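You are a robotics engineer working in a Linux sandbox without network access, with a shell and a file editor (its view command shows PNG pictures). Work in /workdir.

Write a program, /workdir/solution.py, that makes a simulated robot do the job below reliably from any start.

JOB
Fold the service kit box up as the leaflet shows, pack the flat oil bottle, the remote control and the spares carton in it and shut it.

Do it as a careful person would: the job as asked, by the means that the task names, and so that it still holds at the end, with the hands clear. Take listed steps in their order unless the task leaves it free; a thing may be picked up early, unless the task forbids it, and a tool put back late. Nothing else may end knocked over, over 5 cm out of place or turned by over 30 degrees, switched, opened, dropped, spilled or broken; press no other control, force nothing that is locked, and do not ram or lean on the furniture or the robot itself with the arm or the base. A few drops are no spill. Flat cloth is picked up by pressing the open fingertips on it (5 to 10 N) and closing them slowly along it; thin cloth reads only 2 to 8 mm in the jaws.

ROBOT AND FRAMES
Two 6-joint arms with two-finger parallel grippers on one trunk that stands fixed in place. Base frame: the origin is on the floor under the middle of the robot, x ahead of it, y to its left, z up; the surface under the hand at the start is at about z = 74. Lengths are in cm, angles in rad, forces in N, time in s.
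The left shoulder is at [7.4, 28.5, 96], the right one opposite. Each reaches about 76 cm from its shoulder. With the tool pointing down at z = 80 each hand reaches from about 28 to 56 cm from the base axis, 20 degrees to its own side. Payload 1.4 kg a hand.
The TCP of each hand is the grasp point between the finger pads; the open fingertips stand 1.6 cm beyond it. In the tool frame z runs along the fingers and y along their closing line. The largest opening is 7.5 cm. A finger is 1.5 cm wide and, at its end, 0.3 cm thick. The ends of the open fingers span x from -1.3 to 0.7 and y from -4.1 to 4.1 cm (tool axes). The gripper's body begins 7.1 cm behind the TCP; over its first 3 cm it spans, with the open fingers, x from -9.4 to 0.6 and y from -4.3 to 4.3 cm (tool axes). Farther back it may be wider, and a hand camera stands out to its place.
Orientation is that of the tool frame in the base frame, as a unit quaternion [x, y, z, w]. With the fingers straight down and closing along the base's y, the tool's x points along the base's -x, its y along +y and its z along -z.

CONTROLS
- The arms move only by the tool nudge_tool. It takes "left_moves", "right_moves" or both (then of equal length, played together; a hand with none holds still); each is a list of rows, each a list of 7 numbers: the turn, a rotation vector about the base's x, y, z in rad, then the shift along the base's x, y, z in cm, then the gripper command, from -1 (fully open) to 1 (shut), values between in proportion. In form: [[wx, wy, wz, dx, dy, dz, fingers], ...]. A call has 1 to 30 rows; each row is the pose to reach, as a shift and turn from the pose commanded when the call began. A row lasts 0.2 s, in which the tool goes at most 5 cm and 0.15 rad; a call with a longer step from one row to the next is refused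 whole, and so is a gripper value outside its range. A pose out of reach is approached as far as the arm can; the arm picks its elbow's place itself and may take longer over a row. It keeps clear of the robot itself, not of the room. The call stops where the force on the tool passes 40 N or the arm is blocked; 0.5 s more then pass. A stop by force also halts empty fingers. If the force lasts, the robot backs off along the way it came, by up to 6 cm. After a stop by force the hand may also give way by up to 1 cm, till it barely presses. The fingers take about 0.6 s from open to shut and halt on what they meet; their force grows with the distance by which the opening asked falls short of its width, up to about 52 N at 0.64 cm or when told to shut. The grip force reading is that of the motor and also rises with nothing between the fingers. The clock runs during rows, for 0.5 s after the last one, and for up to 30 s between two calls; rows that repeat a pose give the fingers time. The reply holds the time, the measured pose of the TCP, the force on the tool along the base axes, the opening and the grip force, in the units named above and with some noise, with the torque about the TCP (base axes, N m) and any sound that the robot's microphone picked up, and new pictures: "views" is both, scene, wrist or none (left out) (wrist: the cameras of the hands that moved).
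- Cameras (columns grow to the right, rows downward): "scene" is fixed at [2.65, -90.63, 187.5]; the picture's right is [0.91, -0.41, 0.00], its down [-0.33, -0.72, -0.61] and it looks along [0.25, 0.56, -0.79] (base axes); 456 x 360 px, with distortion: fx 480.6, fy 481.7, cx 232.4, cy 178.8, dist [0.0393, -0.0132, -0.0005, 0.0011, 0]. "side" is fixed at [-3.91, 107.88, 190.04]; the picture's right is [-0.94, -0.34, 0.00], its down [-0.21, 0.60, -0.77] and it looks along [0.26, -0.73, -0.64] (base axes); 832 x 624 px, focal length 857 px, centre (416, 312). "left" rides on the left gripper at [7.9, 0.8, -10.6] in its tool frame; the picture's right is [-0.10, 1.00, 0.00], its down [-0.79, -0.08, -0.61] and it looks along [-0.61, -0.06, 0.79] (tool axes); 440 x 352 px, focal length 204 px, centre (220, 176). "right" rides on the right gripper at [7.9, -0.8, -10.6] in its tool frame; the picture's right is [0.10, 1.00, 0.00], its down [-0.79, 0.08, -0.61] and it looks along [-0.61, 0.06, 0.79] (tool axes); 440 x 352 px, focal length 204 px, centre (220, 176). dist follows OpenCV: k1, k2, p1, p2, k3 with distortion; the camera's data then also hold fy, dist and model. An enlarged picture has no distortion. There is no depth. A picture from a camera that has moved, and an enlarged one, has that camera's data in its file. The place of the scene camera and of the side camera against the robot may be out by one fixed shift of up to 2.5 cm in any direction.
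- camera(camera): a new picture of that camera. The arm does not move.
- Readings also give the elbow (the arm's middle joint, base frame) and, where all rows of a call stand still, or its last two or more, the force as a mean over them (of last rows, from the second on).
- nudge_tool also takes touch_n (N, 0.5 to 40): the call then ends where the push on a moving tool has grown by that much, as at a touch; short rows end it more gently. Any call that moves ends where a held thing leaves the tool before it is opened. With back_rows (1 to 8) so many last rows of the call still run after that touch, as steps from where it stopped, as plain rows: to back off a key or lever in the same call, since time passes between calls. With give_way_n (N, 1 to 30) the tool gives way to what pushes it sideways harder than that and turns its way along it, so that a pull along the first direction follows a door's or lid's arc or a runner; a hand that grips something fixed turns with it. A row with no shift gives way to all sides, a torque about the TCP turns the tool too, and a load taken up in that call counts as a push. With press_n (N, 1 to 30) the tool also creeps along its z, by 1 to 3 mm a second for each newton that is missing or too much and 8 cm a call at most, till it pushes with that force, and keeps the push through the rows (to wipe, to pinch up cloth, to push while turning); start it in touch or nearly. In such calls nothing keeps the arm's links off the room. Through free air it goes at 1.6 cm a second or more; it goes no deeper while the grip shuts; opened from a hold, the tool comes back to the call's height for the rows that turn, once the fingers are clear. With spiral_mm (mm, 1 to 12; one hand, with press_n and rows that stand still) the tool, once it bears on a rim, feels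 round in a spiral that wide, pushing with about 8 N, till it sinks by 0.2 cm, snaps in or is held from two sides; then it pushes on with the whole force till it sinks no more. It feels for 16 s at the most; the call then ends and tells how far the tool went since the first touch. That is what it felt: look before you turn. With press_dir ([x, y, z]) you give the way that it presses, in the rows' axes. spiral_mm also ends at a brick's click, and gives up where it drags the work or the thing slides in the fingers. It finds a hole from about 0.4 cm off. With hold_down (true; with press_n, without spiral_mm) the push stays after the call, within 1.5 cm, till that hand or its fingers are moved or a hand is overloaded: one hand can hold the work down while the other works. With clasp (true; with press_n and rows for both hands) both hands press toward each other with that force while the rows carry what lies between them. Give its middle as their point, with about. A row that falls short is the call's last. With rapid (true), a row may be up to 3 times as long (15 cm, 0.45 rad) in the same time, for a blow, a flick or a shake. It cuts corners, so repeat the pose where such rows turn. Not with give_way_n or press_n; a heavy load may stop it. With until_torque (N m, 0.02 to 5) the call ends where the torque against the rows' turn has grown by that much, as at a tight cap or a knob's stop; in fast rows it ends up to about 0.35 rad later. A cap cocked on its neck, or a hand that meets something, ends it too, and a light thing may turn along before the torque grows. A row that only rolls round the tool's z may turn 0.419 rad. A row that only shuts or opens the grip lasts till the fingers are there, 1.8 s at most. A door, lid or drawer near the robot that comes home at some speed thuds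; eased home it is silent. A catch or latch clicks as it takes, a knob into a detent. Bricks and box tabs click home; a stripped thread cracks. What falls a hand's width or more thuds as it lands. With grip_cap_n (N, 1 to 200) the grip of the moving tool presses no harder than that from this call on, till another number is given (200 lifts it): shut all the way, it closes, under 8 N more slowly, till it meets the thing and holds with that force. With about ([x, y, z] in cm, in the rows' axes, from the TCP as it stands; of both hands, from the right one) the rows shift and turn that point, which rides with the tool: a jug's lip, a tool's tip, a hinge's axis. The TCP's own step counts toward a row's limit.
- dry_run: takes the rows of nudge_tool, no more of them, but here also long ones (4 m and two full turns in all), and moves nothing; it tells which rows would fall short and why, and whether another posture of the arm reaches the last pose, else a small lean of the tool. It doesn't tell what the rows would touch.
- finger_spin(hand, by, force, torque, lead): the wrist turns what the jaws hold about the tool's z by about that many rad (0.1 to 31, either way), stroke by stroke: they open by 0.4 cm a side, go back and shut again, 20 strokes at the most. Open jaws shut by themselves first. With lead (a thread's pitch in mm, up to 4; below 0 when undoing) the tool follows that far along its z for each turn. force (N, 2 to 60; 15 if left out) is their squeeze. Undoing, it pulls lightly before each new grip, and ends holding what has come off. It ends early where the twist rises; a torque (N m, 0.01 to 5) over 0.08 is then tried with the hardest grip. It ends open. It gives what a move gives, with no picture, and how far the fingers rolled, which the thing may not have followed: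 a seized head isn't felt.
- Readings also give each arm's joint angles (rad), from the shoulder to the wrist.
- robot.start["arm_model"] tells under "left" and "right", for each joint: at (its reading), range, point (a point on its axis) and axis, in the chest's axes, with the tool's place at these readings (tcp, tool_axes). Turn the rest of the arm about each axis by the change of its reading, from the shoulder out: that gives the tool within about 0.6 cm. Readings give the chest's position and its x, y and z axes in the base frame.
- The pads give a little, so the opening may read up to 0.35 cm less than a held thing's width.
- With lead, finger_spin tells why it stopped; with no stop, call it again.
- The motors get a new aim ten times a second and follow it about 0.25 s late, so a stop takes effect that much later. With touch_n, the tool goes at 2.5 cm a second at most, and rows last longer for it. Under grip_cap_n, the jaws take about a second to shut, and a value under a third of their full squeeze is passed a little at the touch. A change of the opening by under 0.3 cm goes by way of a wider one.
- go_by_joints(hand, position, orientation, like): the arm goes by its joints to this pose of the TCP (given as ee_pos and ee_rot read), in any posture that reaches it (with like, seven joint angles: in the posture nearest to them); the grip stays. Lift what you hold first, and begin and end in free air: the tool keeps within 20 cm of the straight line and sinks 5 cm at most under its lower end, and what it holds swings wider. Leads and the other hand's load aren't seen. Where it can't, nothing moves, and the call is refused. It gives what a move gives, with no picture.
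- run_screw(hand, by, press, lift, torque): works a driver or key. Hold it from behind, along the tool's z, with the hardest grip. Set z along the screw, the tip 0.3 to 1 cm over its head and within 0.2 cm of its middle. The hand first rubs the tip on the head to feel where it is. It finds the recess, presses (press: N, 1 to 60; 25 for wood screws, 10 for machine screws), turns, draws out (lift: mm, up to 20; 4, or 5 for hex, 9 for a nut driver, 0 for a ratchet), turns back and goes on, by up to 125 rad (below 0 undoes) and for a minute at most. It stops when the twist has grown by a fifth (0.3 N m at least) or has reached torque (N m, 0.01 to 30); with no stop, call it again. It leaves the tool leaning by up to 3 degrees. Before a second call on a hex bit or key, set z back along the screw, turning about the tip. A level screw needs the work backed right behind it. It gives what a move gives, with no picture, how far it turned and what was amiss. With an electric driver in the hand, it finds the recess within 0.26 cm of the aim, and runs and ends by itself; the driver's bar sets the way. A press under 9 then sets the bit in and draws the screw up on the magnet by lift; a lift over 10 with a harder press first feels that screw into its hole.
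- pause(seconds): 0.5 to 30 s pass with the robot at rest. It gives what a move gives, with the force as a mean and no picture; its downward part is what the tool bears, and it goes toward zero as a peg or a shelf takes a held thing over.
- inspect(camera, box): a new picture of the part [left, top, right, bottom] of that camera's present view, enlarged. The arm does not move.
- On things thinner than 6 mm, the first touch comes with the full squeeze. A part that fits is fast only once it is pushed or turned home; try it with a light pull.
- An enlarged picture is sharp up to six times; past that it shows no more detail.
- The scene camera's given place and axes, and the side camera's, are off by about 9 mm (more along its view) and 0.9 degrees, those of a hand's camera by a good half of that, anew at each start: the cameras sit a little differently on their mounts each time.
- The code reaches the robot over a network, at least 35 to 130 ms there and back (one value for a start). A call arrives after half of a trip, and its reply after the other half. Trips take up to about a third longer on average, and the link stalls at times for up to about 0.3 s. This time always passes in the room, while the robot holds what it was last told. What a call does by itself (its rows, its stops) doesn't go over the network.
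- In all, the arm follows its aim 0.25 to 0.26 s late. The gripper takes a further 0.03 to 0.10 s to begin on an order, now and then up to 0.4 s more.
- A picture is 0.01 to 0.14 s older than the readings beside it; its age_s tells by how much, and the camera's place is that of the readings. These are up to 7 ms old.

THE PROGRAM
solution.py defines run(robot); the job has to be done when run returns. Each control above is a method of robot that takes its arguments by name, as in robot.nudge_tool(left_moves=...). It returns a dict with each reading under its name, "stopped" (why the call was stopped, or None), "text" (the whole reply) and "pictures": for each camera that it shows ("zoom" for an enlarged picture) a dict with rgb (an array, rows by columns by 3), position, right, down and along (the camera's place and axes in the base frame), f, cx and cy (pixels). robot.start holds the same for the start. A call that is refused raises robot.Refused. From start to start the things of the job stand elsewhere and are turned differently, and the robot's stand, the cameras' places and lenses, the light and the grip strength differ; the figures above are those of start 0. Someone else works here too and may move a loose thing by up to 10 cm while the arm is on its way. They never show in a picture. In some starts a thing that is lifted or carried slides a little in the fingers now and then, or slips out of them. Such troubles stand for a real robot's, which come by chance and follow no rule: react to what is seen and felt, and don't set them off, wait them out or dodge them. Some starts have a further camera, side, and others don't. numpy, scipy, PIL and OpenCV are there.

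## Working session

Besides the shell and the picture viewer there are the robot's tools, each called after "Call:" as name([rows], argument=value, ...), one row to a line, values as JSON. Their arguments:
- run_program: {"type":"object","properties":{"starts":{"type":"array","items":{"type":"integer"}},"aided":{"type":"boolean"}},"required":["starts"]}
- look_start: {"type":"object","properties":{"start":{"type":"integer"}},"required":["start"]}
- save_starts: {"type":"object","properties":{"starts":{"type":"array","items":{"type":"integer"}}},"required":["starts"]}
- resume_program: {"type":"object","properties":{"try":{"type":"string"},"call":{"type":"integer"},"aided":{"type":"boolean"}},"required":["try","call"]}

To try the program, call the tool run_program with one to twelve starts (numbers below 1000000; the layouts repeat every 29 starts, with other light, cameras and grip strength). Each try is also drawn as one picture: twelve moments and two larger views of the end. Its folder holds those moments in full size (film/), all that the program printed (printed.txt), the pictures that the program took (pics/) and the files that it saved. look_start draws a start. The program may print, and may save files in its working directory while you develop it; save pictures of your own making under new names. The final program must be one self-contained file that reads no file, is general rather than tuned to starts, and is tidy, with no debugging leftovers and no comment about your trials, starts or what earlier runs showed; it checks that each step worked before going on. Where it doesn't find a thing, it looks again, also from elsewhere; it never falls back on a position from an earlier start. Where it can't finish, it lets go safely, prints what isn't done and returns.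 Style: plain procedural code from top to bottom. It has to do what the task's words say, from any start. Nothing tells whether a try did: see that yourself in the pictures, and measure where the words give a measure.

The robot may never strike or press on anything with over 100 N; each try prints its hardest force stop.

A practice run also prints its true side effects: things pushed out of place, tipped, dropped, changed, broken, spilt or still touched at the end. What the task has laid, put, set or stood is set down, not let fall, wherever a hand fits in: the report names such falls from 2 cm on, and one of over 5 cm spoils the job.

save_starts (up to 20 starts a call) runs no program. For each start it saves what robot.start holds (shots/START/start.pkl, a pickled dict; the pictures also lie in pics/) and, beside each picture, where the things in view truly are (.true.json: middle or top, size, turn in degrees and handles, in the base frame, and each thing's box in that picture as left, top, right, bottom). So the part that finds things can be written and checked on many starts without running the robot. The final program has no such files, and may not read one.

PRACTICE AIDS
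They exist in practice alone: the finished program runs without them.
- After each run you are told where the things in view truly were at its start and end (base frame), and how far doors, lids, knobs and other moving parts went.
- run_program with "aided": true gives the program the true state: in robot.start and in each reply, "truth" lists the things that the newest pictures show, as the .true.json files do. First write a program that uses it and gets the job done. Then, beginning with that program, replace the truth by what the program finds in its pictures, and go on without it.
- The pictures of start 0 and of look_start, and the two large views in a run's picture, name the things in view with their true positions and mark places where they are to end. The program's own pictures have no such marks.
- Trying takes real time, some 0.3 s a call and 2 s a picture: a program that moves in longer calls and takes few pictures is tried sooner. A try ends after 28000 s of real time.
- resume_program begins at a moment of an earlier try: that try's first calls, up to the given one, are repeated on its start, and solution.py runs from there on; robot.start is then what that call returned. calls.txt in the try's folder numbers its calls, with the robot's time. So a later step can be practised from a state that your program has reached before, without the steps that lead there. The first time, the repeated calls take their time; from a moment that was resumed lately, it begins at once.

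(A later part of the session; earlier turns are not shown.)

```bash
cd /workdir/dev; cat p5_pack.py p6_job.py d0.py build.py e0.py e1.py out.sh
```

```text
# ---------------------------------------------------------------- the things to be packed

# name: width, length, height, how far from its middle a fingertip may press on it, and its place in the box
ITEMS = {'oil bottle': (3.8, 10.7, 2.0, 1.5, (-5.9, 0)),
         'remote control': (3.6, 9.6, 1.7, 4.2, (5.9, 0)),
         'spares carton': (4.4, 6.6, 2.0, 2.3, (0, 3))}


def footprint(name, pose, across=0.0, along=0.0):
    """Points on the bench under a thing at a pose (x, y, turn), with a border round it."""
    half = vec(ITEMS[name][0] / 2 + across, ITEMS[name][1] / 2 + along, 0)
    grid = np.array([(x, y, 0) for x in np.linspace(-1, 1, 5) for y in np.linspace(-1, 1, 7)]) * half
    return grid @ turn(Z, pose[2]).T + vec(*pose[:2], S['est']['table'][0])


def hover(hand, name, goal, heights):
    """Come down over a thing step by step and look at it each time; goal() gives the hand's goal from its pose."""
    for height in heights:
        for _ in range(3):
            before, wanted = S['items'][name], above(hand, goal(), height)
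            if margin(hand, goal()) < -0.02:
                raise Trouble('the %s is out of reach' % name)
            far = np.linalg.norm(wanted['p'] - S['goal'][hand]['p']) > 8
            views = wrist_views(travel(hand, wanted, 'wrist') if far else move(views='wrist', **{hand: wanted}))
            found = find_item(name, views, before)
            if found is None:
                S['items'][name] = None
                raise Trouble('the %s is not where it was' % name)
            found[2] = before[2] + (found[2] - before[2] + np.pi / 2) % np.pi - np.pi / 2
            S['items'][name] = found
            if np.linalg.norm(found[:2] - before[:2]) < 0.25 * height:
                break


def draw_in(name):
    """The shut fingertips press on a thing that lies far off and draw it nearer."""
    def spot(hand):
        x, y, turned = S['items'][name]
        ends = [vec(x, y, S['est']['table'][0] + ITEMS[name][2]) + way * ITEMS[name][3] * turn(Z, turned)[:, 1] for way in (1, -1)]
        return min(ends, key=lambda p: np.linalg.norm(p - SHOULDER[hand]))

    def way(hand, lean, roll):
        p = spot(hand)
        out = outward(hand, p)
        length = np.clip((p - SHOULDER[hand]) @ out - 43, 4, 22)
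        R = natural(hand, p, lean, roll)
        return [aim(p + 0.25 * Z, R, f=-7 * Z), aim(p + 0.25 * Z - length * out, R, f=-7 * Z - 2 * out)]

    hand = 'left' if S['items'][name][1] > 0 else 'right'
    option = choose(way, (np.arange(0, 1.11, 0.1), (-1.57, -1.2, 0, 1.2, 1.57)), lambda hand, lean, roll: 0.3 * lean ** 2, (hand,))[1]
    say('draw', name, hand, option)
    withdraw()
    hover(hand, name, lambda: way(hand, *option)[0], (7, 2.5))
    first, last = way(hand, *option)
    move(**{hand: above(hand, first, 0.8)})
    settle(hand)
    move(step=0.5, still=2, **{hand: first}); trace(hand)
    move(step=1, **{hand: [{'f': last['f']}, last]}); trace(hand)
    let_go(hand)
    S['items'][name] = S['items'][name] + (last['p'] - first['p']) * vec(1, 1, 0)
    withdraw()
    seek(name)


def grip_pose(pose, z, way, lean, w, swing=0.0):
    """Fingers across a thing that lies at a pose (x, y, turn) on a surface at height z."""
    R = tool_axes(-Z, way * turn(Z, pose[2])[:, 0]) @ turn(X, swing) @ turn(Y, lean)
    return aim(vec(*pose[:2], z + 0.45 + 0.5 * abs(lean)) + 0.6 * np.tan(lean) * unit(R[:, 0] * vec(1, 1, 0)), R, w)


def carry(name, target, z):
    """Take a thing across its width and set it down at a target (x, y, turn) on a surface at height z."""
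    width = ITEMS[name][0]

    def ends(hand, first, second, lean, swing):
        return [grip_pose(S['items'][name], S['est']['table'][0], first, lean, width + 2.6, swing),
                grip_pose(target, z, second, lean, width + 1)]

    if S['items'][name] is None:
        seek(name)
    try:
        hand, option = choose(ends, ((1, -1), (1, -1), np.arange(-0.45, 0.46, 0.15), (-0.15, 0, 0.15)),
                              lambda hand, first, second, lean, swing: 0.3 * lean ** 2 + 3 * swing ** 2)
    except Trouble:
        return draw_in(name)
    say('carry', name, hand, option)
    withdraw()
    hover(hand, name, lambda: ends(hand, *option)[0], (8, 2.8))
    take, put = ends(hand, *option)
    settle(hand)
    move(step=0.8, **{hand: take}); trace(hand)
    if miss(hand)[2] > 0.8:
        raise Trouble('a finger came down on the %s' % name)
    move(still=5, grip_cap_n=25, **{hand: {'w': 0}}); trace(hand)
    holds = lambda: abs(S['reply'][hand + '_grip_width'] - width + 0.15) < 0.6
    if not holds():
        raise Trouble('the fingers missed the %s' % name)
    S['holding ' + hand], S['items'][name] = True, None
    move(**{hand: above(hand, {**take, 'w': 0}, 3.5)})
    if holds():
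        travel(hand, above(hand, {**put, 'w': 0}, 3.5)); trace(hand)
    if not holds():
        raise Trouble('the %s slipped out of the fingers' % name)
    settle(hand)
    move(step=0.8, **{hand: [{**put, 'w': 0}, {'f': -3 * Z}]}); trace(hand)
    move(still=3, grip_cap_n=200, **{hand: {'w': put['w'], 'f': np.zeros(3)}})
    S['holding ' + hand], S['items'][name] = False, target.copy()
    views = wrist_views(move(views='wrist', **{hand: above(hand, put, 9)})); trace(hand)
    S['items'][name] = find_item(name, views, target)


def seek(name):
    """Find a thing again: in the last pictures, or else from more and more places."""
    for stations in ((), LOOKOUTS, MORE_LOOKOUTS):
        if stations:
            withdraw()
        S['items'][name] = find_item(name, look_around(stations) if stations else S.pop('views', []))
        if S['items'][name] is not None:
            return
    raise Trouble('the %s is nowhere to be seen' % name)


def in_the_way(points, place):
    """Which of the points the blank passes over on its way to the work place, or the fingers do there."""
    hit = np.zeros(len(points), bool)
    for share in np.linspace(0, 1, 9):
        origin, axes = box_frame(passage(place, share))
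        x, y, _ = ((points - origin) @ axes).T
        for half, low, high in ((15, -13.5, 13.5), (13.5, 13.5, 27), (9.8, -18.6, 32)) + ((6, -22.5, 35.5), (17.5, -15.5, 26)) * int(share):
            hit |= (np.abs(x) < half) & (y > low) & (y < high)
    return hit


def choose_place():
    """Where to work on the box: square to the robot, within both arms' reach, and with few things in the way."""
    turned = np.pi * np.round(S['est']['box'][2] / np.pi)
    x = min(np.clip(S['edge'] + 13, 38, 40), S['far'][np.abs(MAP_Y) < 28].min() - 17)
    places = [vec(x, y * np.cos(turned), turned) for y in (-9, -11, -7, -13, -5)]
    return min(places, key=lambda place: sum(in_the_way(footprint(n, pose), place).any() for n, pose in S['items'].items()))


def park(name):
    """Put a thing down on a free part of the bench, out of the box's way."""
    if S['items'][name] is None:
        seek(name)
    now = S['items'][name]
    shoulder = SHOULDER['left' if now[1] > 0 else 'right']
    others = np.vstack([footprint(n, pose) for n, pose in S['items'].items() if n != name and pose is not None] + [np.zeros(3)])
    places = [vec(x, shoulder[1] + y, turned) for x in range(24, 54, 2) for y in range(-22, 23, 2) for turned in (0, np.pi / 2)]
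    places.sort(key=lambda p: abs(np.linalg.norm(p[:2] - shoulder[:2]) - 36) + 0.5 * np.linalg.norm(p[:2] - now[:2]))
    for place in places:
        points = footprint(name, place, 2.5, 1)
        cells = np.int32((points[:, :2] - (MAP_X[0], MAP_Y[0])) / 0.5)
        if (S['free'][cells[:, 0], cells[:, 1]].all() and np.linalg.norm(place[:2] - shoulder[:2]) < 50
                and cdist(points, others).min() > 2 and not in_the_way(points, S['place']).any()):
            say('park', name, place)
            return carry(name, place, S['est']['table'][0])
    raise Trouble('there is no free place for the %s' % name)


def pack(name):
    bring()
    carry(name, vec(*on_box(*ITEMS[name][4])[:2], S['est']['box'][2]), on_box(0, 0, CARD)[2])


def packed(name):
    if S['items'][name] is None:
        return False
    origin, axes = box_frame()
    return (np.abs((footprint(name, S['items'][name]) - origin) @ axes)[:, :2] < (10.8, 8.8)).all()


# ---------------------------------------------------------------- shutting

def lid_angles(total, flap=None):
    """The lid turned by a total angle from lying flat: first the back wall rises, then the lid bends."""
    return {'back': min(total, 90), 'lid': max(total - 90, 0), 'flap': angle('flap') if flap is None else flap}


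def bear_on(frame, place, R, edge):
    """Where the shut fingers' tips are when they touch a lid panel from outside, over a place on it,
    and how far they then stand off the card."""
    axes, origin = frame
    points = SHUT @ R.T @ axes
    lead = points[(place[1] + points[:, 1] > edge[0]) & (place[1] + points[:, 1] < edge[1]), 2].max()
    return origin + axes @ vec(*place, -CARD / 2 - lead), lead


def lower_lid(upto=145):
    """The shut fingers take the lid up and over while the other hand holds the front wall down."""
    begin = min(angle('back') + angle('lid'), upto - 1)
    frames = {a: panel_frames(with_angles(lid_angles(a)))['lid'] for a in (30, 45, 60, 75, 90, 105, 118, 130, 138, upto)}
    frames[begin] = panel_frames(S['est'])['lid']

    def pose(hand, lean, roll, swing, a, force=2.0):
        R = natural(hand, on_box(0, 5), lean, roll, swing)
        tip, lead = bear_on(frames[a], (0, np.interp(a, (20, 60, 110, 145), (26.9, 26.0, 26.0, 24))), R, (13, 28.3))
        return {**aim(tip, R, f=force * frames[a][0] @ vec(0, -np.interp(a, (30, 60), (1.5, 0)), 1)), 'lead': lead}

    hand, option, hold = choose_pair(
        lambda hand, *o: [pose(hand, *o, a) for a in (begin, 90, 118, upto)], POSTURES,
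        lambda hand, lean, roll, swing: 0.15 * (lean ** 2 + swing ** 2) + 0.1 * pose(hand, lean, roll, swing, 90)['lead'],
        [(0.003 * abs(x), on_box(x, -7.95, 5.1)) for x in (-6, -3, 0, 3, 6)], 12, lid_angles(118), lid_angles(132), lid_angles(upto))
    say('lower', hand, option, 'hold', held(hold))
    withdraw()
    take_hold(OTHER[hand], hold); trace(OTHER[hand])
    start = pose(hand, *option, begin, 0)
    start['p'] = start['p'] + box_dir(0, 4)
    travel(hand, above(hand, start, 6))
    move(**{hand: start})
    for part in ((begin, 30, 45, 60, 75), (90, 105, 118), (130, 138, upto)):
        way = [pose(hand, *option, a) for a in part if a >= begin]
        if way:
            move(step=1.2, views=V, **{hand: way}); trace(hand)
    call('pause', seconds=8)
    back_off(OTHER[hand], 6)
    expect(lid_angles(upto))
    return hand


def tuck_flap(rear):
    """The front hand takes the lid over by its flap; the rear hand stands behind the back wall as a post
    while the flap is pressed in and led down behind the front wall."""
    front, rests, now = OTHER[rear], angle('flap'), 90 + angle('lid')
    path = [(now, rests), (now + 3, rests + 8), (150, 70), (153, 85), (156, 98), (160, 108), (164, 110), (168, 110), (171, 108)]

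    def pose(hand, lean, roll, swing, a, b, share=1.0, off=0.0):
        R, frames = natural(hand, on_box(0, -8), lean, roll, swing), panel_frames(with_angles(lid_angles(a, b)))
        tip, lead = bear_on(frames['flap'], (0, 30.6), R, (28.3, 32.2))
        levers = [tip - frames[name][1] - frames[name][0] @ vec(0, y, 0) for name, y in (('lid', 12.95), ('flap', 28.27))]
        f = np.linalg.solve([cross(box_dir(1, 0), lever) for lever in levers] + [box_dir(1, 0)],
                            vec(25, np.interp(b, (rests, 100), (4, 25)), 0))
        return {**aim(tip - off * frames['flap'][0][:, 2], R, f=share * f), 'lead': lead}

    def flap_cost(hand, *o):
        first, last = pose(hand, *o, *path[0]), pose(hand, *o, *path[-1])
        return (0.1 * (o[0] ** 2 + o[2] ** 2) + 0.3 * first['lead'] + last['lead'] - 0.5 * (SHUT @ last['R'].T)[:, 2].min()
                + 0.5 * abs(last['R'][:, 2] @ box_dir(0, 1) - 0.65))

    def post(hand, lean, roll, swing, force=0.0):
        R = natural(hand, on_box(0, 9), lean, roll, swing)
        points = SHUT @ R.T @ box_frame()[1]
        lead = [-points[(points[:, 2] > low) & (points[:, 2] < 4.9), 1].min() for low in (-9, 3.9)]
        return {**aim(on_box(0, 8.5 + lead[0], -points[:, 2].min()), R, f=force * box_dir(0, -0.2, -1)), 'lead': lead}

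    busy = arm_balls(rear, S['goal'][rear])
    options = [f for f in ranked(front, lambda hand, *o: [pose(hand, *o, *path[k]) for k in (0, 5, -1)],
                                 ((-0.15, 0.05, 0.25, 0.45, 0.65, 0.85), np.arange(-1.8, 1.9, 0.3), (-0.75, -0.5, -0.25, 0, 0.25, 0.5, 0.75)), flap_cost)
               if gap(arm_balls(front, f[2][0]), busy) > 2]
    if not options:
        raise Trouble('the flap cannot be reached')
    option = options[0][1]
    say('tuck', option, [round(g['lead'], 2) for g in options[0][2]], options[0][2][0]['R'][:, 2])
    start = pose(front, *option, *path[0], 0, 2)
    move(**{front: [{'p': start['p'] + box_dir(0, -7, 1), 'R': start['R']}, {'p': start['p'] + box_dir(0, -2, 1)}]}, views=V); trace(front)
    move(step=1, **{front: [pose(front, *option, *path[0], 0, 1), pose(front, *option, *path[1])]}, views=V); trace(front)
    back_off(rear, 5)
    card = card_balls()
    posts = [f for f in ranked(rear, lambda hand, *o: [post(hand, *o, 20)], POSTURES,
                               lambda hand, *o: 0.2 * (o[0] ** 2 + o[2] ** 2) + 0.1 * post(hand, *o)['lead'][0] - 0.5 * np.diff(post(hand, *o)['lead'])[0])
             if gap(arm_balls(rear, f[2][0]), (card[0][card[0][:, 2] > on_box(0, 0, 6.5)[2]], 0.3)) > 0]
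    if not posts:
        raise Trouble('there is no room behind the box')
    say('post', posts[0][1], posts[0][2][0]['lead'], posts[0][2][0]['R'][:, 2])
    stand = post(rear, *posts[0][1])
    move(**{rear: [above(rear, {**stand, 'p': stand['p'] + box_dir(0, 2)}, 14), above(rear, {**stand, 'p': stand['p'] + box_dir(0, 2.5)}, 8)]}, views=V); trace(rear)
    move(**{rear: [{**stand, 'p': stand['p'] + box_dir(0, 1.5, 0.6)}, {'p': stand['p'] + box_dir(0, 0, 0.5)}]})
    settle(rear)
    move(still=2, **{rear: [stand, post(rear, *posts[0][1], 20)]}, views=V); trace(rear)
    S['est']['box'] = S['est']['box'] + box_dir(0, 0.2)
    push(front, [pose(front, *option, *step) for step in path[2:]], most=16)
    peek()
    last = S['goal'][front]
    move(step=0.5, **{front: {'p': last['p'] + box_dir(0, -1.5, 0.6), 'f': np.zeros(3)}}, views=V); trace(front)
    peek()
    move(**{front: {'p': last['p'] + box_dir(0, -2, 6)}}, views=V); trace(front)
    move(**{front: [{'p': on_box(0, -4.5, 10)}, {'p': on_box(0, -4.5, 7.5)}]}, views=V); trace(front)
    push(front, [aim(on_box(0, -4.5, z), last['R'], f=-3 * Z) for z in (6.5, 5.7, 5.1, 4.9, 4.9)], most=12)
    call('pause', seconds=10)
    move(**{rear: [{'f': np.zeros(3)}, {'p': stand['p'] + box_dir(0, 2, 1)}, {'p': stand['p'] + box_dir(0, 2, 9)}]}, views=V); trace(rear)
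    move(step=0.7, **{front: [{'f': np.zeros(3)}, {'p': on_box(0, -5, 9)}]}, views=V); trace(front)
    expect({'back': 90, 'lid': 90, 'flap': 90})


def shut_lid():
    bring()
    tuck_flap(lower_lid())


# ---------------------------------------------------------------- the job

LOOKOUTS = ((26, 22, 0.1, 0), (36, 24, 0.5, 0))
MORE_LOOKOUTS = ((24, 40, 0.2, 0.6), (38, 34, 0.5, 0.3), (36, 13, 0.3, 0), (44, 18, 0.55, 0))


def find_everything():
    withdraw()
    views = look_around(LOOKOUTS)
    withdraw()
    if not find_blank(views + [look('scene')]):
        views += look_around(MORE_LOOKOUTS)
        withdraw()
        if not find_blank(views):
            raise Trouble('the flat box is nowhere to be seen')
    survey()
    map_bench(views)
    for name in ITEMS:
        S['views'] = views
        seek(name)
    observe()


def make_room():
    S['place'] = choose_place()
    say('place', S['place'], 'edge', S['edge'], 'far', S['far'].min())
    for name in ITEMS:
        until(lambda: S['items'][name] is not None and not in_the_way(footprint(name, S['items'][name]), S['place']).any(),
              None, park, name)


def fold_box():
    for name in ('side+', 'side-'):
        until(lambda: angle(name) > 81, name, fold_panel, name, tries=6)
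    for name, least in (('ear+', 60), ('ear-', 60), ('rear+', 78), ('rear-', 78)):
        until(lambda: angle(name) > least, name, turn_ear, name)
    for name in ('side+', 'side-'):
        until(lambda: angle(name) > 84.5, name, stand_up, name)
    until(lambda: raised('front') > 30, 'front', fold_panel, 'front', tries=6)
    until(lambda: angle('front') > 80 and angle('top') + angle('inner') > 160, 'front', roll_front)
    for name in ('rear+', 'rear-'):
        until(lambda: angle(name) > 78, name, turn_ear, name)
    for name, least in (('wing+', 84), ('wing-', 84), ('flap', 35)):
        until(lambda: angle(name) > least, name, fold_panel, name, tries=6)
    until(lambda: angle('back') + angle('lid') > 13, 'lid', raise_back)


def pack_box():
    for name in ITEMS:
        until(lambda: packed(name), None, pack, name, tries=6)


def shut_box():
    until(lambda: angle('back') > 80 and angle('back') + angle('lid') > 172, 'lid', shut_lid, tries=TRIES)


def job(robot):
    start_estimates(robot.start)
    start_arms(robot)
    steps = [('finding the box and the things', find_everything), ('making room', make_room),
             ('folding the box', fold_box), ('packing it', pack_box), ('shutting it', shut_box)]
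    try:
        while steps:
            steps[0][1]()
            steps.pop(0)
        withdraw()
        print('The box is folded, packed and shut.')
    except (Trouble, robot.Refused) as why:
        print('Stopped because %s. Not done: %s.' % (why, ', '.join(step[0] for step in steps)))
        say('STOPPED', why)
        release()

# ======== development harness
import pickle, time, traceback, base64
LOG = []
MOCK = False
V = None
LAST = 'wrist'
TRIES = 2
AID = {'blank', 'bench', 'item', 'track'}
_call = call
def call(name, **args):
    r = _call(name, **args)
    S['n'] = S.get('n', 0) + 1
    rec = {k: v for k, v in r.items() if k not in ('pictures', 'text')}
    rec['pics'] = {c: {a: b for a, b in p.items() if a != 'rgb'} for c, p in (r.get('pictures') or {}).items()}
    if not MOCK:
        for c, p in (r.get('pictures') or {}).items():
            cv2.imwrite('c%03d_%s.png' % (S['n'], c), p['rgb'][:, :, ::-1])
        LOG.append((S['n'], name, args, rec, pickle.dumps({k: v for k, v in S.items() if k not in ('robot', 'reply', 'views', 'scene', 'free', 'T') and not k.startswith('_')})))
    T = things(r); S.setdefault('T', {}).update(T)
    if r.get('stopped'): say('STOP', r['stopped'][:110])
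    snd = [l for l in r['text'].split('\n') if l and name == 'nudge_tool' and not l.startswith(('left_', 'right_', 'chest', 'time_s')) and 'joints allow' not in l and 'stops so far' not in l and not r.get('stopped')]
    if snd: say('NOTE', snd)
    return r
_take_view = take_view
def take_view(camera, pic):
    v = _take_view(camera, pic) if 'rgb' in pic else {}
    v['n'] = S.get('n', 0)
    return v
def note(kind, **data):
    if not MOCK: LOG.append((S.get('n', 0), kind, data, {}, pickle.dumps({k: v for k, v in S.items() if k not in ('robot', 'reply', 'views', 'scene', 'free') and not k.startswith('_')})))
def ids(views): return [(v['n'], v.get('camera')) for v in views]
def say(*a):
    with open('out.txt', 'a') as f: f.write('[%d] ' % S.get('n', 0) + ' '.join(str(np.round(x, 2)) if isinstance(x, (np.ndarray, float)) else str(tuple(round(float(y), 2) if isinstance(y, float) else y for y in x)) if isinstance(x, (tuple, list)) else str(x) for x in a) + '\n')
NAMES = {'left side': 'side-', 'right side': 'side+', 'left front ear': 'ear-', 'right front ear': 'ear+', 'left back ear': 'rear-', 'right back ear': 'rear+', 'front wall': 'front', 'wall top': 'top', 'inner wall': 'inner', 'back wall': 'back', 'lid': 'lid', 'lid flap': 'flap', 'left lid wing': 'wing-', 'right lid wing': 'wing+', 'flat oil bottle': 'oil bottle'}
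def things(r):
    out = {}
    for x in r.get('truth') or []:
        n = x['name'].replace('service kit ', '').replace('box ', '')
        if NAMES.get(n, n) in PANELS or NAMES.get(n, n) in ITEMS or n == 'box': out[NAMES.get(n, n)] = x
    return out
def true_box(T):
    b = T['box']; a = np.radians(b['yaw']); num = []
    for n in ('front', 'back'):
        if n in T: num.append((vec(*T[n]['pivot']) - b['centre']) * (1 if n == 'back' else -1))
    for n in ('side+', 'side-'):
        if n in T: num.append(turn(Z, np.pi / 2) @ (vec(*T[n]['pivot']) - b['centre']) * (1 if n == 'side+' else -1))
    if num:
        d = np.sum(num, 0); a2 = np.arctan2(-d[0], d[1]); a += np.clip((a2 - a + np.pi) % (2 * np.pi) - np.pi, -.009, .009)
    return vec(*b['centre'][:2], a)
def hinges(r, T=None):
    T = T or things(r); out = []
    for n in CREASES + ['box']:
        if n in T:
            t = '%s=%.0f' % (n, T[n]['now']) if n != 'box' else 'box %s %s t%s' % (T['box']['centre'], T['box']['yaw'], T['box']['tilt'])
            if t.replace('-0', '0') != S.setdefault('_h', {}).get(n, n + '=0'): out.append(t)
            S['_h'][n] = t.replace('-0', '0')
    return ' '.join(out)
def peek(tag='', rad=16):
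    if MOCK or 'side' not in S['cams']: return
    p = S['cams']['side']; L = (on_box(0, 0, 3) - p['position']) @ picture_axes(p); u, v = p['f'] * L[:2] / L[2] + [p['cx'], p['cy']]; s = p['f'] * rad / L[2]
    r = call('inspect', camera='side', box=[int(max(0, u - s * 1.3)), int(max(0, v - s)), int(min(832, u + s * 1.3)), int(min(624, v + s))]); say(tag, 'peek', hinges(r))
def run(robot):
    np.set_printoptions(suppress=True, linewidth=200)
    try:
        if RESUME:
            S.update(pickle.loads(base64.b64decode(RESUME))); S['robot'] = robot; S['reply'] = robot.start
            if 'scene' not in S: S['scene'] = _take_view('scene', {**S['cams']['scene'], 'rgb': np.zeros((360, 456, 3), 'u1')})
            if 'edge' in S: S['free'] = true_free()
        else:
            if not MOCK: pickle.dump({k: v for k, v in robot.start.items()}, open('start.pkl', 'wb'))
            S['cams'] = {c: {a: b for a, b in p.items() if a != 'rgb'} for c, p in robot.start['pictures'].items()}
            S['T'] = things(robot.start)
        main(robot)
    except Exception:
        say(traceback.format_exc())
    finally:
        say('END', S['reply']['time_s'])
        if not MOCK: pickle.dump(LOG, open('log.pkl', 'wb'))
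def held(hold): return (*(box_frame()[1].T @ (hold['p'] - on_box(0, 0)))[:2], *hold['R'][:2, 2])
def trace(h, tag=''):
    if MOCK: return
    r = S['reply']; o, A = box_frame(); g = S['goal'][h]; R = hand_pose(h)[1]
    f = lambda v, k=1: ','.join('%.*f' % (k, x) for x in v)
    z = A.T @ R[:, 2]; want = g['p'] + g['e'] * g['R'][:, 1]
    say(tag, h[0].upper(), f(A.T @ (want - o)), 'miss', f(A.T @ (fingertip(h) - want)), 'tilt', f(np.degrees(np.arctan2(z[:2], -z[2])), 0), 'w', r[h + '_grip_width'], '%.0fN' % r[h + '_finger_force'],
        'f', f(A.T @ g['f'], 0), 'F', f(A.T @ vec(*r.get(h + '_mean force', r[h + '_ft_force'])), 0), hinges(r))
# ---- truth in place of seeing
LAYOUT = [(48.9, -0.1), (47.8, 7.6), (40.8, -7.7), (46.6, -1.6), (46.8, 1.0), (44.8, -10.8), (48.4, -14.9), (41.3, -7.9), (46.2, -12.2), (41.1, -7.5), (45.5, -19.4), (33.7, -17.7), (39.0, -18.0), (41.3, -12.5), (47.6, -1.7), (47.0, -3.3), (49.7, -14.3), (45.3, -8.2), (47.5, -9.7), (38.1, 8.0), (43.0, -7.5), (51.2, -11.6), (41.1, 8.3), (38.4, -16.5), (46.2, -6.3), (50.3, -16.5), (52.7, 5.4), (37.8, -1.9), (44.3, -2.1)]
EDGES = [23,23,21,25,31,23,25,21,22,22,27,19,17,30,25,31,27,28,29,23,23,33,23,18,28,22,31,17,25]
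FEET = [(70,-2,72,-34),(66,-8,76,26),(56,36,65,-4),(71,29,73,-12),(76,4,80,36),(68,27,72,-12),(66,-26,70,12),(60,-30,72,5),(69,-38,69,5),(64,15,66,-24),(72,20,78,-20),(53,14,67,-25),(59,27,65,-15),(72,22,74,-22),(66,23,73,-15),(71,15,77,-30),(70,20,76,-20),(73,6,73,-32),(70,-7,72,30),(63,-30,72,8),(62,31,73,-8),(71,17,79,-22),(63,21,69,-12),(55,-22,60,20),(70,-22,78,15),(65,10,66,-28),(72,11,76,-28),(60,18,70,-14),(66,0,74,35)]
def gauged(b):
    g, at = S['gauge'], S['anchor']
    return np.r_[(turn(Z, g[2]) @ vec(*(b[:2] - at[:2]), 0))[:2] + at[:2] + g[:2], b[2] + g[2]]
def true_free():
    x, y = np.meshgrid(MAP_X, MAP_Y, indexing='ij')
    return (x > S['edge'] + 1) & (x < S['far'][None] - 2) & (y > -48) & (y < 42) & ((y < 32) | (x < 42))
def find_blank(views):
    note('find_blank', views=ids(views))
    S['anchor'] = true_box(S['T']); S['est']['box'] = S['anchor'].copy(); S['gauge'] = np.zeros(3)
    S['lay'] = int(np.argmin(np.linalg.norm(np.array(LAYOUT) - S['anchor'][:2], axis=1)))
    return True
_survey = survey
def survey():
    if not MOCK: say('agree', _survey())
    S['gauge'] = S['est']['box'] - S['anchor']; say('layout', S.get('lay'), 'gauge', S['gauge'], S['est']['table'])
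def map_bench(views):
    note('map_bench', views=ids(views))
    S['edge'] = EDGES[S['lay']] + S['gauge'][0]; x0, y0, x1, y1 = FEET[S['lay']]
    ends = sorted([(y0, x0), (y1, x1)])
    S['far'] = np.where((MAP_Y > ends[0][0] - 2) & (MAP_Y < ends[1][0] + 2), np.interp(MAP_Y, *zip(*ends)), 200.0)
    S['free'] = true_free()
def find_item(name, views, near=None):
    note('find_item', name=name, views=ids(views), near=near)
    if MOCK and near is not None: return near.copy()
    if MOCK and S['items'].get(name) is not None: return S['items'][name]
    if not views or name not in S['T']: return None
    x = S['T'][name]; b = gauged(vec(*x['centre'][:2], np.radians(x['yaw'])))
    if near is not None: say('item', name, b - near, 'z', x['centre'][2], 'tilt', x['tilt'])
    return b
def track(views, name):
    note('track', name=name, views=ids(views))
    if MOCK: return
    T = S['T']; b = gauged(true_box(T)); b[2] = S['est']['box'][2] + (b[2] - S['est']['box'][2] + np.pi) % (2 * np.pi) - np.pi
    S['est']['box'] = b
    expect({n: T[n]['now'] for n in CREASES if n in T})
    say('SEEN t=%.0f' % S['reply']['time_s'], b, ' '.join('%s=%.0f' % (n, angle(n)) for n in CREASES if abs(angle(n)) > 1.5))
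"""build.py exp.py [run_dir call]  -> solution.py"""
import sys,glob,pickle,base64
src=''.join(open(f).read() for f in sorted(glob.glob('/workdir/dev/p[0-9]_*.py')))+open('/workdir/dev/d0.py').read()
res='None'
if len(sys.argv)>2:
    L=pickle.load(open(sys.argv[2]+'/log.pkl','rb')); n=int(sys.argv[3])
    off=L[-1][0]-int(open(sys.argv[2]+'/calls.txt').read().strip().split('\n')[-1].split()[0])
    st=pickle.loads([l for l in L if l[0]==n+off][0][4]); st['n']=n; print('offset',off,[l[1] for l in L if l[0]==n+off])
    res=repr(base64.b64encode(pickle.dumps(st)).decode())
src+='\nRESUME = '+res+'\n'+open(sys.argv[1]).read()
compile(src,'solution.py','exec')
open('/workdir/solution.py','w').write(src)
def main(robot):
    job(robot)
def main(robot):
    global V
    S['anchor'] = vec(41.3, -7.9, -10 * DEG); S['lay'] = 7; S['items'] = {}; S['felt'] = {}; S['T'] = things(robot.start)
    map_bench([])
    S['place'] = vec(39.5, -8, 0.02)
    observe()
    for name in ITEMS: seek(name)
    say(S['items'])
    for name, least in (('wing+', 84), ('wing-', 84), ('flap', 35)):
        until(lambda: angle(name) > least, name, fold_panel, name, tries=3)
    until(lambda: angle('back') + angle('lid') > 13, 'lid', raise_back)
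    pack_box()
    V = 'wrist'
    shut_lid(); withdraw(); peek(); call('pause', seconds=20); observe('lid')
cat /workdir/runs/$1*/out.txt | sed -E -e 's/np.float64//g' -e 's/([0-9]\.[0-9]{2})[0-9]{6,}(e-[0-9]+)?/\1/g' -e 's/-0\.0\b/0/g' -e 's/ +/ /g' | cut -c1-${2:-170}
```

```bash
cd /workdir; sh dev/out.sh 057 200 | tail -42; ls runs/057_start7 | tail -50 | tr '\n' ' '; tail -45 runs/057_start7/calls.txt | cut -c1-100
```

```text
[545] item spares carton [-0.2 0.1 -0.02] z 75.0 tilt 0
[546] item spares carton [0. 0. 0.] z 75.0 tilt 0
[548] L -9.7,34.8,0.5 miss 0.0,0,-0.1 tilt -0,-0 w 7.0 0N f 0,0,0 F 0,0,-0 
[549] L -9.7,34.8,0.5 miss -0.1,0.0,-0.2 tilt -1,0 w 4.36 22N f 0,0,0 F 0,-0,2 
[552] L 0.0,3.0,4.2 miss 0.3,-0.1,-0.2 tilt -0,-0 w 4.36 22N f 0,0,0 F 1,-1,-0 
[556] L 0.0,3.0,0.8 miss -0.1,-0.1,0.1 tilt 0,-0 w 4.36 22N f 0,0,-3 F -1,0,4 
[558] L 0.0,3.0,9.8 miss 0,0,0.0 tilt 0,-0 w 5.4 0N f 0,0,0 F -1,-0,-0 
[558] item spares carton [0.03 0.2 0.01] z 75.3 tilt 0
[561] SEEN t=1217 [39.52 -5.86 0.03] front=90 top=80 inner=99 back=23 flap=47 side+=90 ear+=90 rear+=91 wing+=91 side-=90 ear-=90 rear-=88 wing-=91
[561] lower left (0.25, -0.9, -0.25) hold (-6.0, -7.95, -0.2, 0.44)
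[564] R -6.0,-8.0,5.1 miss -0.2,0.0,0.0 tilt -11,25 w 0.0 43N f 0,0,-12 F -1,-1,16 
[567] L 0,13.3,17.2 miss 0.1,-0.5,0.5 tilt 1,-21 w 0.0 46N f 0,-2,1 F -3,2,-2 back=70 lid=9 flap=52 box [38.8, -6.7, 74.2] 0.0 t0
[568] L 0.0,2.5,16.2 miss 0,-0.3,0.4 tilt 0,-21 w 0.0 45N f -0,-2,-1 F -2,3,-0 back=90 lid=27 rear-=90 box [38.8, -6.7, 74.1] 0.0 t0
[569] L 0.0,-0.8,11.5 miss 0,-0.4,0.7 tilt 1,-21 w 0.0 46N f -0,-1,-2 F 1,-0,2 lid=52
[571] tuck (0.45, 0.6, 0.75) (0.16, 0.16, 0.19) [-0.01 0.75 -0.66]
[572] R 0,-9.2,16.5 miss -0.4,0.2,-0.3 tilt 2,48 w 0.0 43N f 0,0,0 F 2,-0,-0 lid=53
[573] R 0.0,-7.1,12.4 miss -0.4,0.2,-0.7 tilt 2,48 w 0.0 43N f 0,2,-3 F -0,-0,3 back=89 lid=59 flap=66 box [38.8, -6.6, 74.1] 0.0 t0
[574] post (0.05, -0.9, -0.25) (0.34, 0.34) [-0.12 -0.22 -0.97]
[575] L 0.0,11.3,8.1 miss -0.1,0.0,0.5 tilt -7,-13 w 0.0 45N f 0,0,0 F -0,-0,1 
[580] L 0.0,8.8,0.1 miss -0.2,0,-0.3 tilt -7,-12 w 0.0 45N f 0,-4,-20 F 1,3,21 
[581] R 0,-7.0,11.3 miss -0.4,0.3,-0.6 tilt 1,48 w 0.0 43N f -0,5,-4 F 0,-3,2 back=87 lid=63 flap=82 rear-=89
[582] R 0,-6.9,10.0 miss -0.4,0.4,-0.3 tilt 1,49 w 0.0 44N f 0,5,-2 F -0,-5,3 lid=65 flap=95
[583] R 0,-6.7,9.0 miss -0.4,0.6,0.1 tilt 1,50 w 0.0 43N f 0,6,-1 F 0,-5,3 lid=67 flap=108
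[584] R 0.0,-6.6,7.9 miss -0.4,0.6,0.3 tilt 1,50 w 0.0 44N f 1,5,-0 F -1,-5,2 lid=71 flap=115
[585] R 0.0,-6.7,6.8 miss -0.4,0.7,0.4 tilt 1,50 w 0.0 43N f 1,4,0 F -1,-3,2 lid=72 flap=116
[586] R 0,-6.8,5.8 miss -0.3,0.6,0.5 tilt 1,50 w 0.0 43N f 1,3,1 F 0,-2,2 lid=73 flap=111
[587] R 0.0,-7.0,5.0 miss -0.1,0.5,0.6 tilt 2,50 w 0.0 44N f 1,2,1 F -1,-3,0 lid=74 flap=109
[588] peek 
[589] R 0.0,-8.5,5.6 miss -0.3,0.3,-0.1 tilt 1,49 w 0.0 44N f 0,0,0 F -1,1,-1 back=67 lid=42 rear-=88 box [38.8, -8.2, 74.1] 0.0 t0
[590] peek 
[591] R 0.0,-9.0,11.0 miss -0.5,0.4,-0.2 tilt 1,49 w 0.0 44N f 0,0,0 F 0,1,-2 flap=64
[592] R 0.0,-4.5,7.5 miss -0.5,0.0,-0.3 tilt 1,48 w 0.0 43N f 0,0,0 F -0,-1,1 
[593] R 0.0,-4.5,6.5 miss -0.4,-0.4,-1.3 tilt 2,46 w 0.0 44N f 0,0,-3 F 0,-0,0 
[594] R 0.0,-4.5,5.7 miss -0.2,-0.3,-0.8 tilt 2,46 w 0.0 43N f 0,-0,-1 F -0,-0,1 
[595] R 0.0,-4.5,5.1 miss -0.2,0,-0.3 tilt 2,48 w 0.0 43N f 0,-1,1 F 0,1,0 
[596] R 0.0,-4.5,4.9 miss -0.3,-0.1,-0.3 tilt 2,48 w 0.0 43N f 0,-1,1 F -0,0,0 
[597] R 0.0,-4.5,4.9 miss -0.3,0,-0.3 tilt 2,48 w 0.0 44N f 1,-1,2 F -1,-0,1 back=66
[599] L 0,10.6,9.1 miss 0.0,0.1,-0.3 tilt -8,-13 w 0.0 45N f 0,0,0 F 1,1,-0 back=51
[600] R 0,-5.0,9.0 miss -0.2,0,-0.3 tilt 2,48 w 0.0 43N f 0,0,0 F 0,-0,-1 
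[602] peek 
[605] SEEN t=1342 [39.55 -7.46 0.01] front=90 top=80 inner=99 back=51 lid=42 flap=64 side+=90 ear+=90 rear+=91 wing+=91 side-=90 ear-=90 rear-=88 wing-=91
[605] END 1342.0
c526_right.png c527_right.png c540_right.png c542_zoom.png c543_left.png c543_right.png c545_left.png c546_left.png c558_left.png c560_zoom.png c561_left.png c561_right.png c567_left.png c568_left.png c569_left.png c572_right.png c573_right.png c575_left.png c580_left.png c581_right.png c582_right.png c583_right.png c584_right.png c585_right.png c586_right.png c587_right.png c588_zoom.png c589_right.png c590_zoom.png c591_right.png c592_right.png c593_right.png c594_right.png c595_right.png c596_right.png c597_right.png c599_left.png c600_right.png c602_zoom.png c604_zoom.png c605_left.png c605_right.png calls.txt film film.png log.pkl out.txt pics printed.txt solution.py 561 1217.2 s nudge_tool
562 1222.2 s nudge_tool
563 1227.8 s nudge_tool
564 1230.4 s nudge_tool
565 1234.5 s nudge_tool
566 1235.8 s nudge_tool
567 1241.1 s nudge_tool
568 1244.1 s nudge_tool
569 1246.3 s nudge_tool
570 1254.9 s pause
571 1256.9 s nudge_tool
572 1263.2 s nudge_tool
573 1265.2 s nudge_tool
574 1266.8 s nudge_tool
575 1270.1 s nudge_tool
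576 1271.9 s nudge_tool
577 1272.9 s nudge_tool
578 1273.9 s nudge_tool
579 1274.9 s nudge_tool
580 1277.3 s nudge_tool
581 1278.5 s nudge_tool
582 1279.7 s nudge_tool
583 1281.0 s nudge_tool
584 1282.2 s nudge_tool
585 1283.4 s nudge_tool
586 1284.6 s nudge_tool
587 1285.8 s nudge_tool
588 1285.9 s inspect
589 1287.6 s nudge_tool
590 1287.6 s inspect
591 1289.1 s nudge_tool
592 1290.9 s nudge_tool
593 1292.1 s nudge_tool
594 1293.3 s nudge_tool
595 1294.3 s nudge_tool
596 1295.3 s nudge_tool
597 1296.3 s nudge_tool
598 1306.9 s pause
599 1310.1 s nudge_tool
600 1312.4 s nudge_tool
601 1315.2 s nudge_tool
602 1315.3 s inspect
603 1335.9 s pause
604 1336.0 s inspect
605 1342.0 s nudge_tool
```

```bash
cd /workdir; cat dev/mont.py; python3 dev/mont.py 2 800 runs/057_start7/c588_zoom.png runs/057_start7/c590_zoom.png
```

```text
import sys,cv2,numpy as np,glob,os
def mont(fs,out='tmp/a.png',cols=3,w=520,gamma=0.75):
    ims=[]
    for f in fs:
        i=cv2.imread(f) if isinstance(f,str) else f
        i=cv2.resize(i,(w,int(w*0.78)),interpolation=cv2.INTER_AREA if i.shape[1]>w else cv2.INTER_CUBIC)
        i=np.clip((i/255.)**gamma*255,0,255).astype('u1')
        if isinstance(f,str): cv2.putText(i,os.path.basename(f)[:-4],(4,16),0,0.5,(0,255,255),1)
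        ims.append(i)
    while len(ims)%cols: ims.append(ims[0]*0)
    cv2.imwrite(out,np.vstack([np.hstack(ims[i:i+cols]) for i in range(0,len(ims),cols)]))
if __name__=='__main__':
    mont(sys.argv[3:],cols=int(sys.argv[1]),w=int(sys.argv[2]))
```

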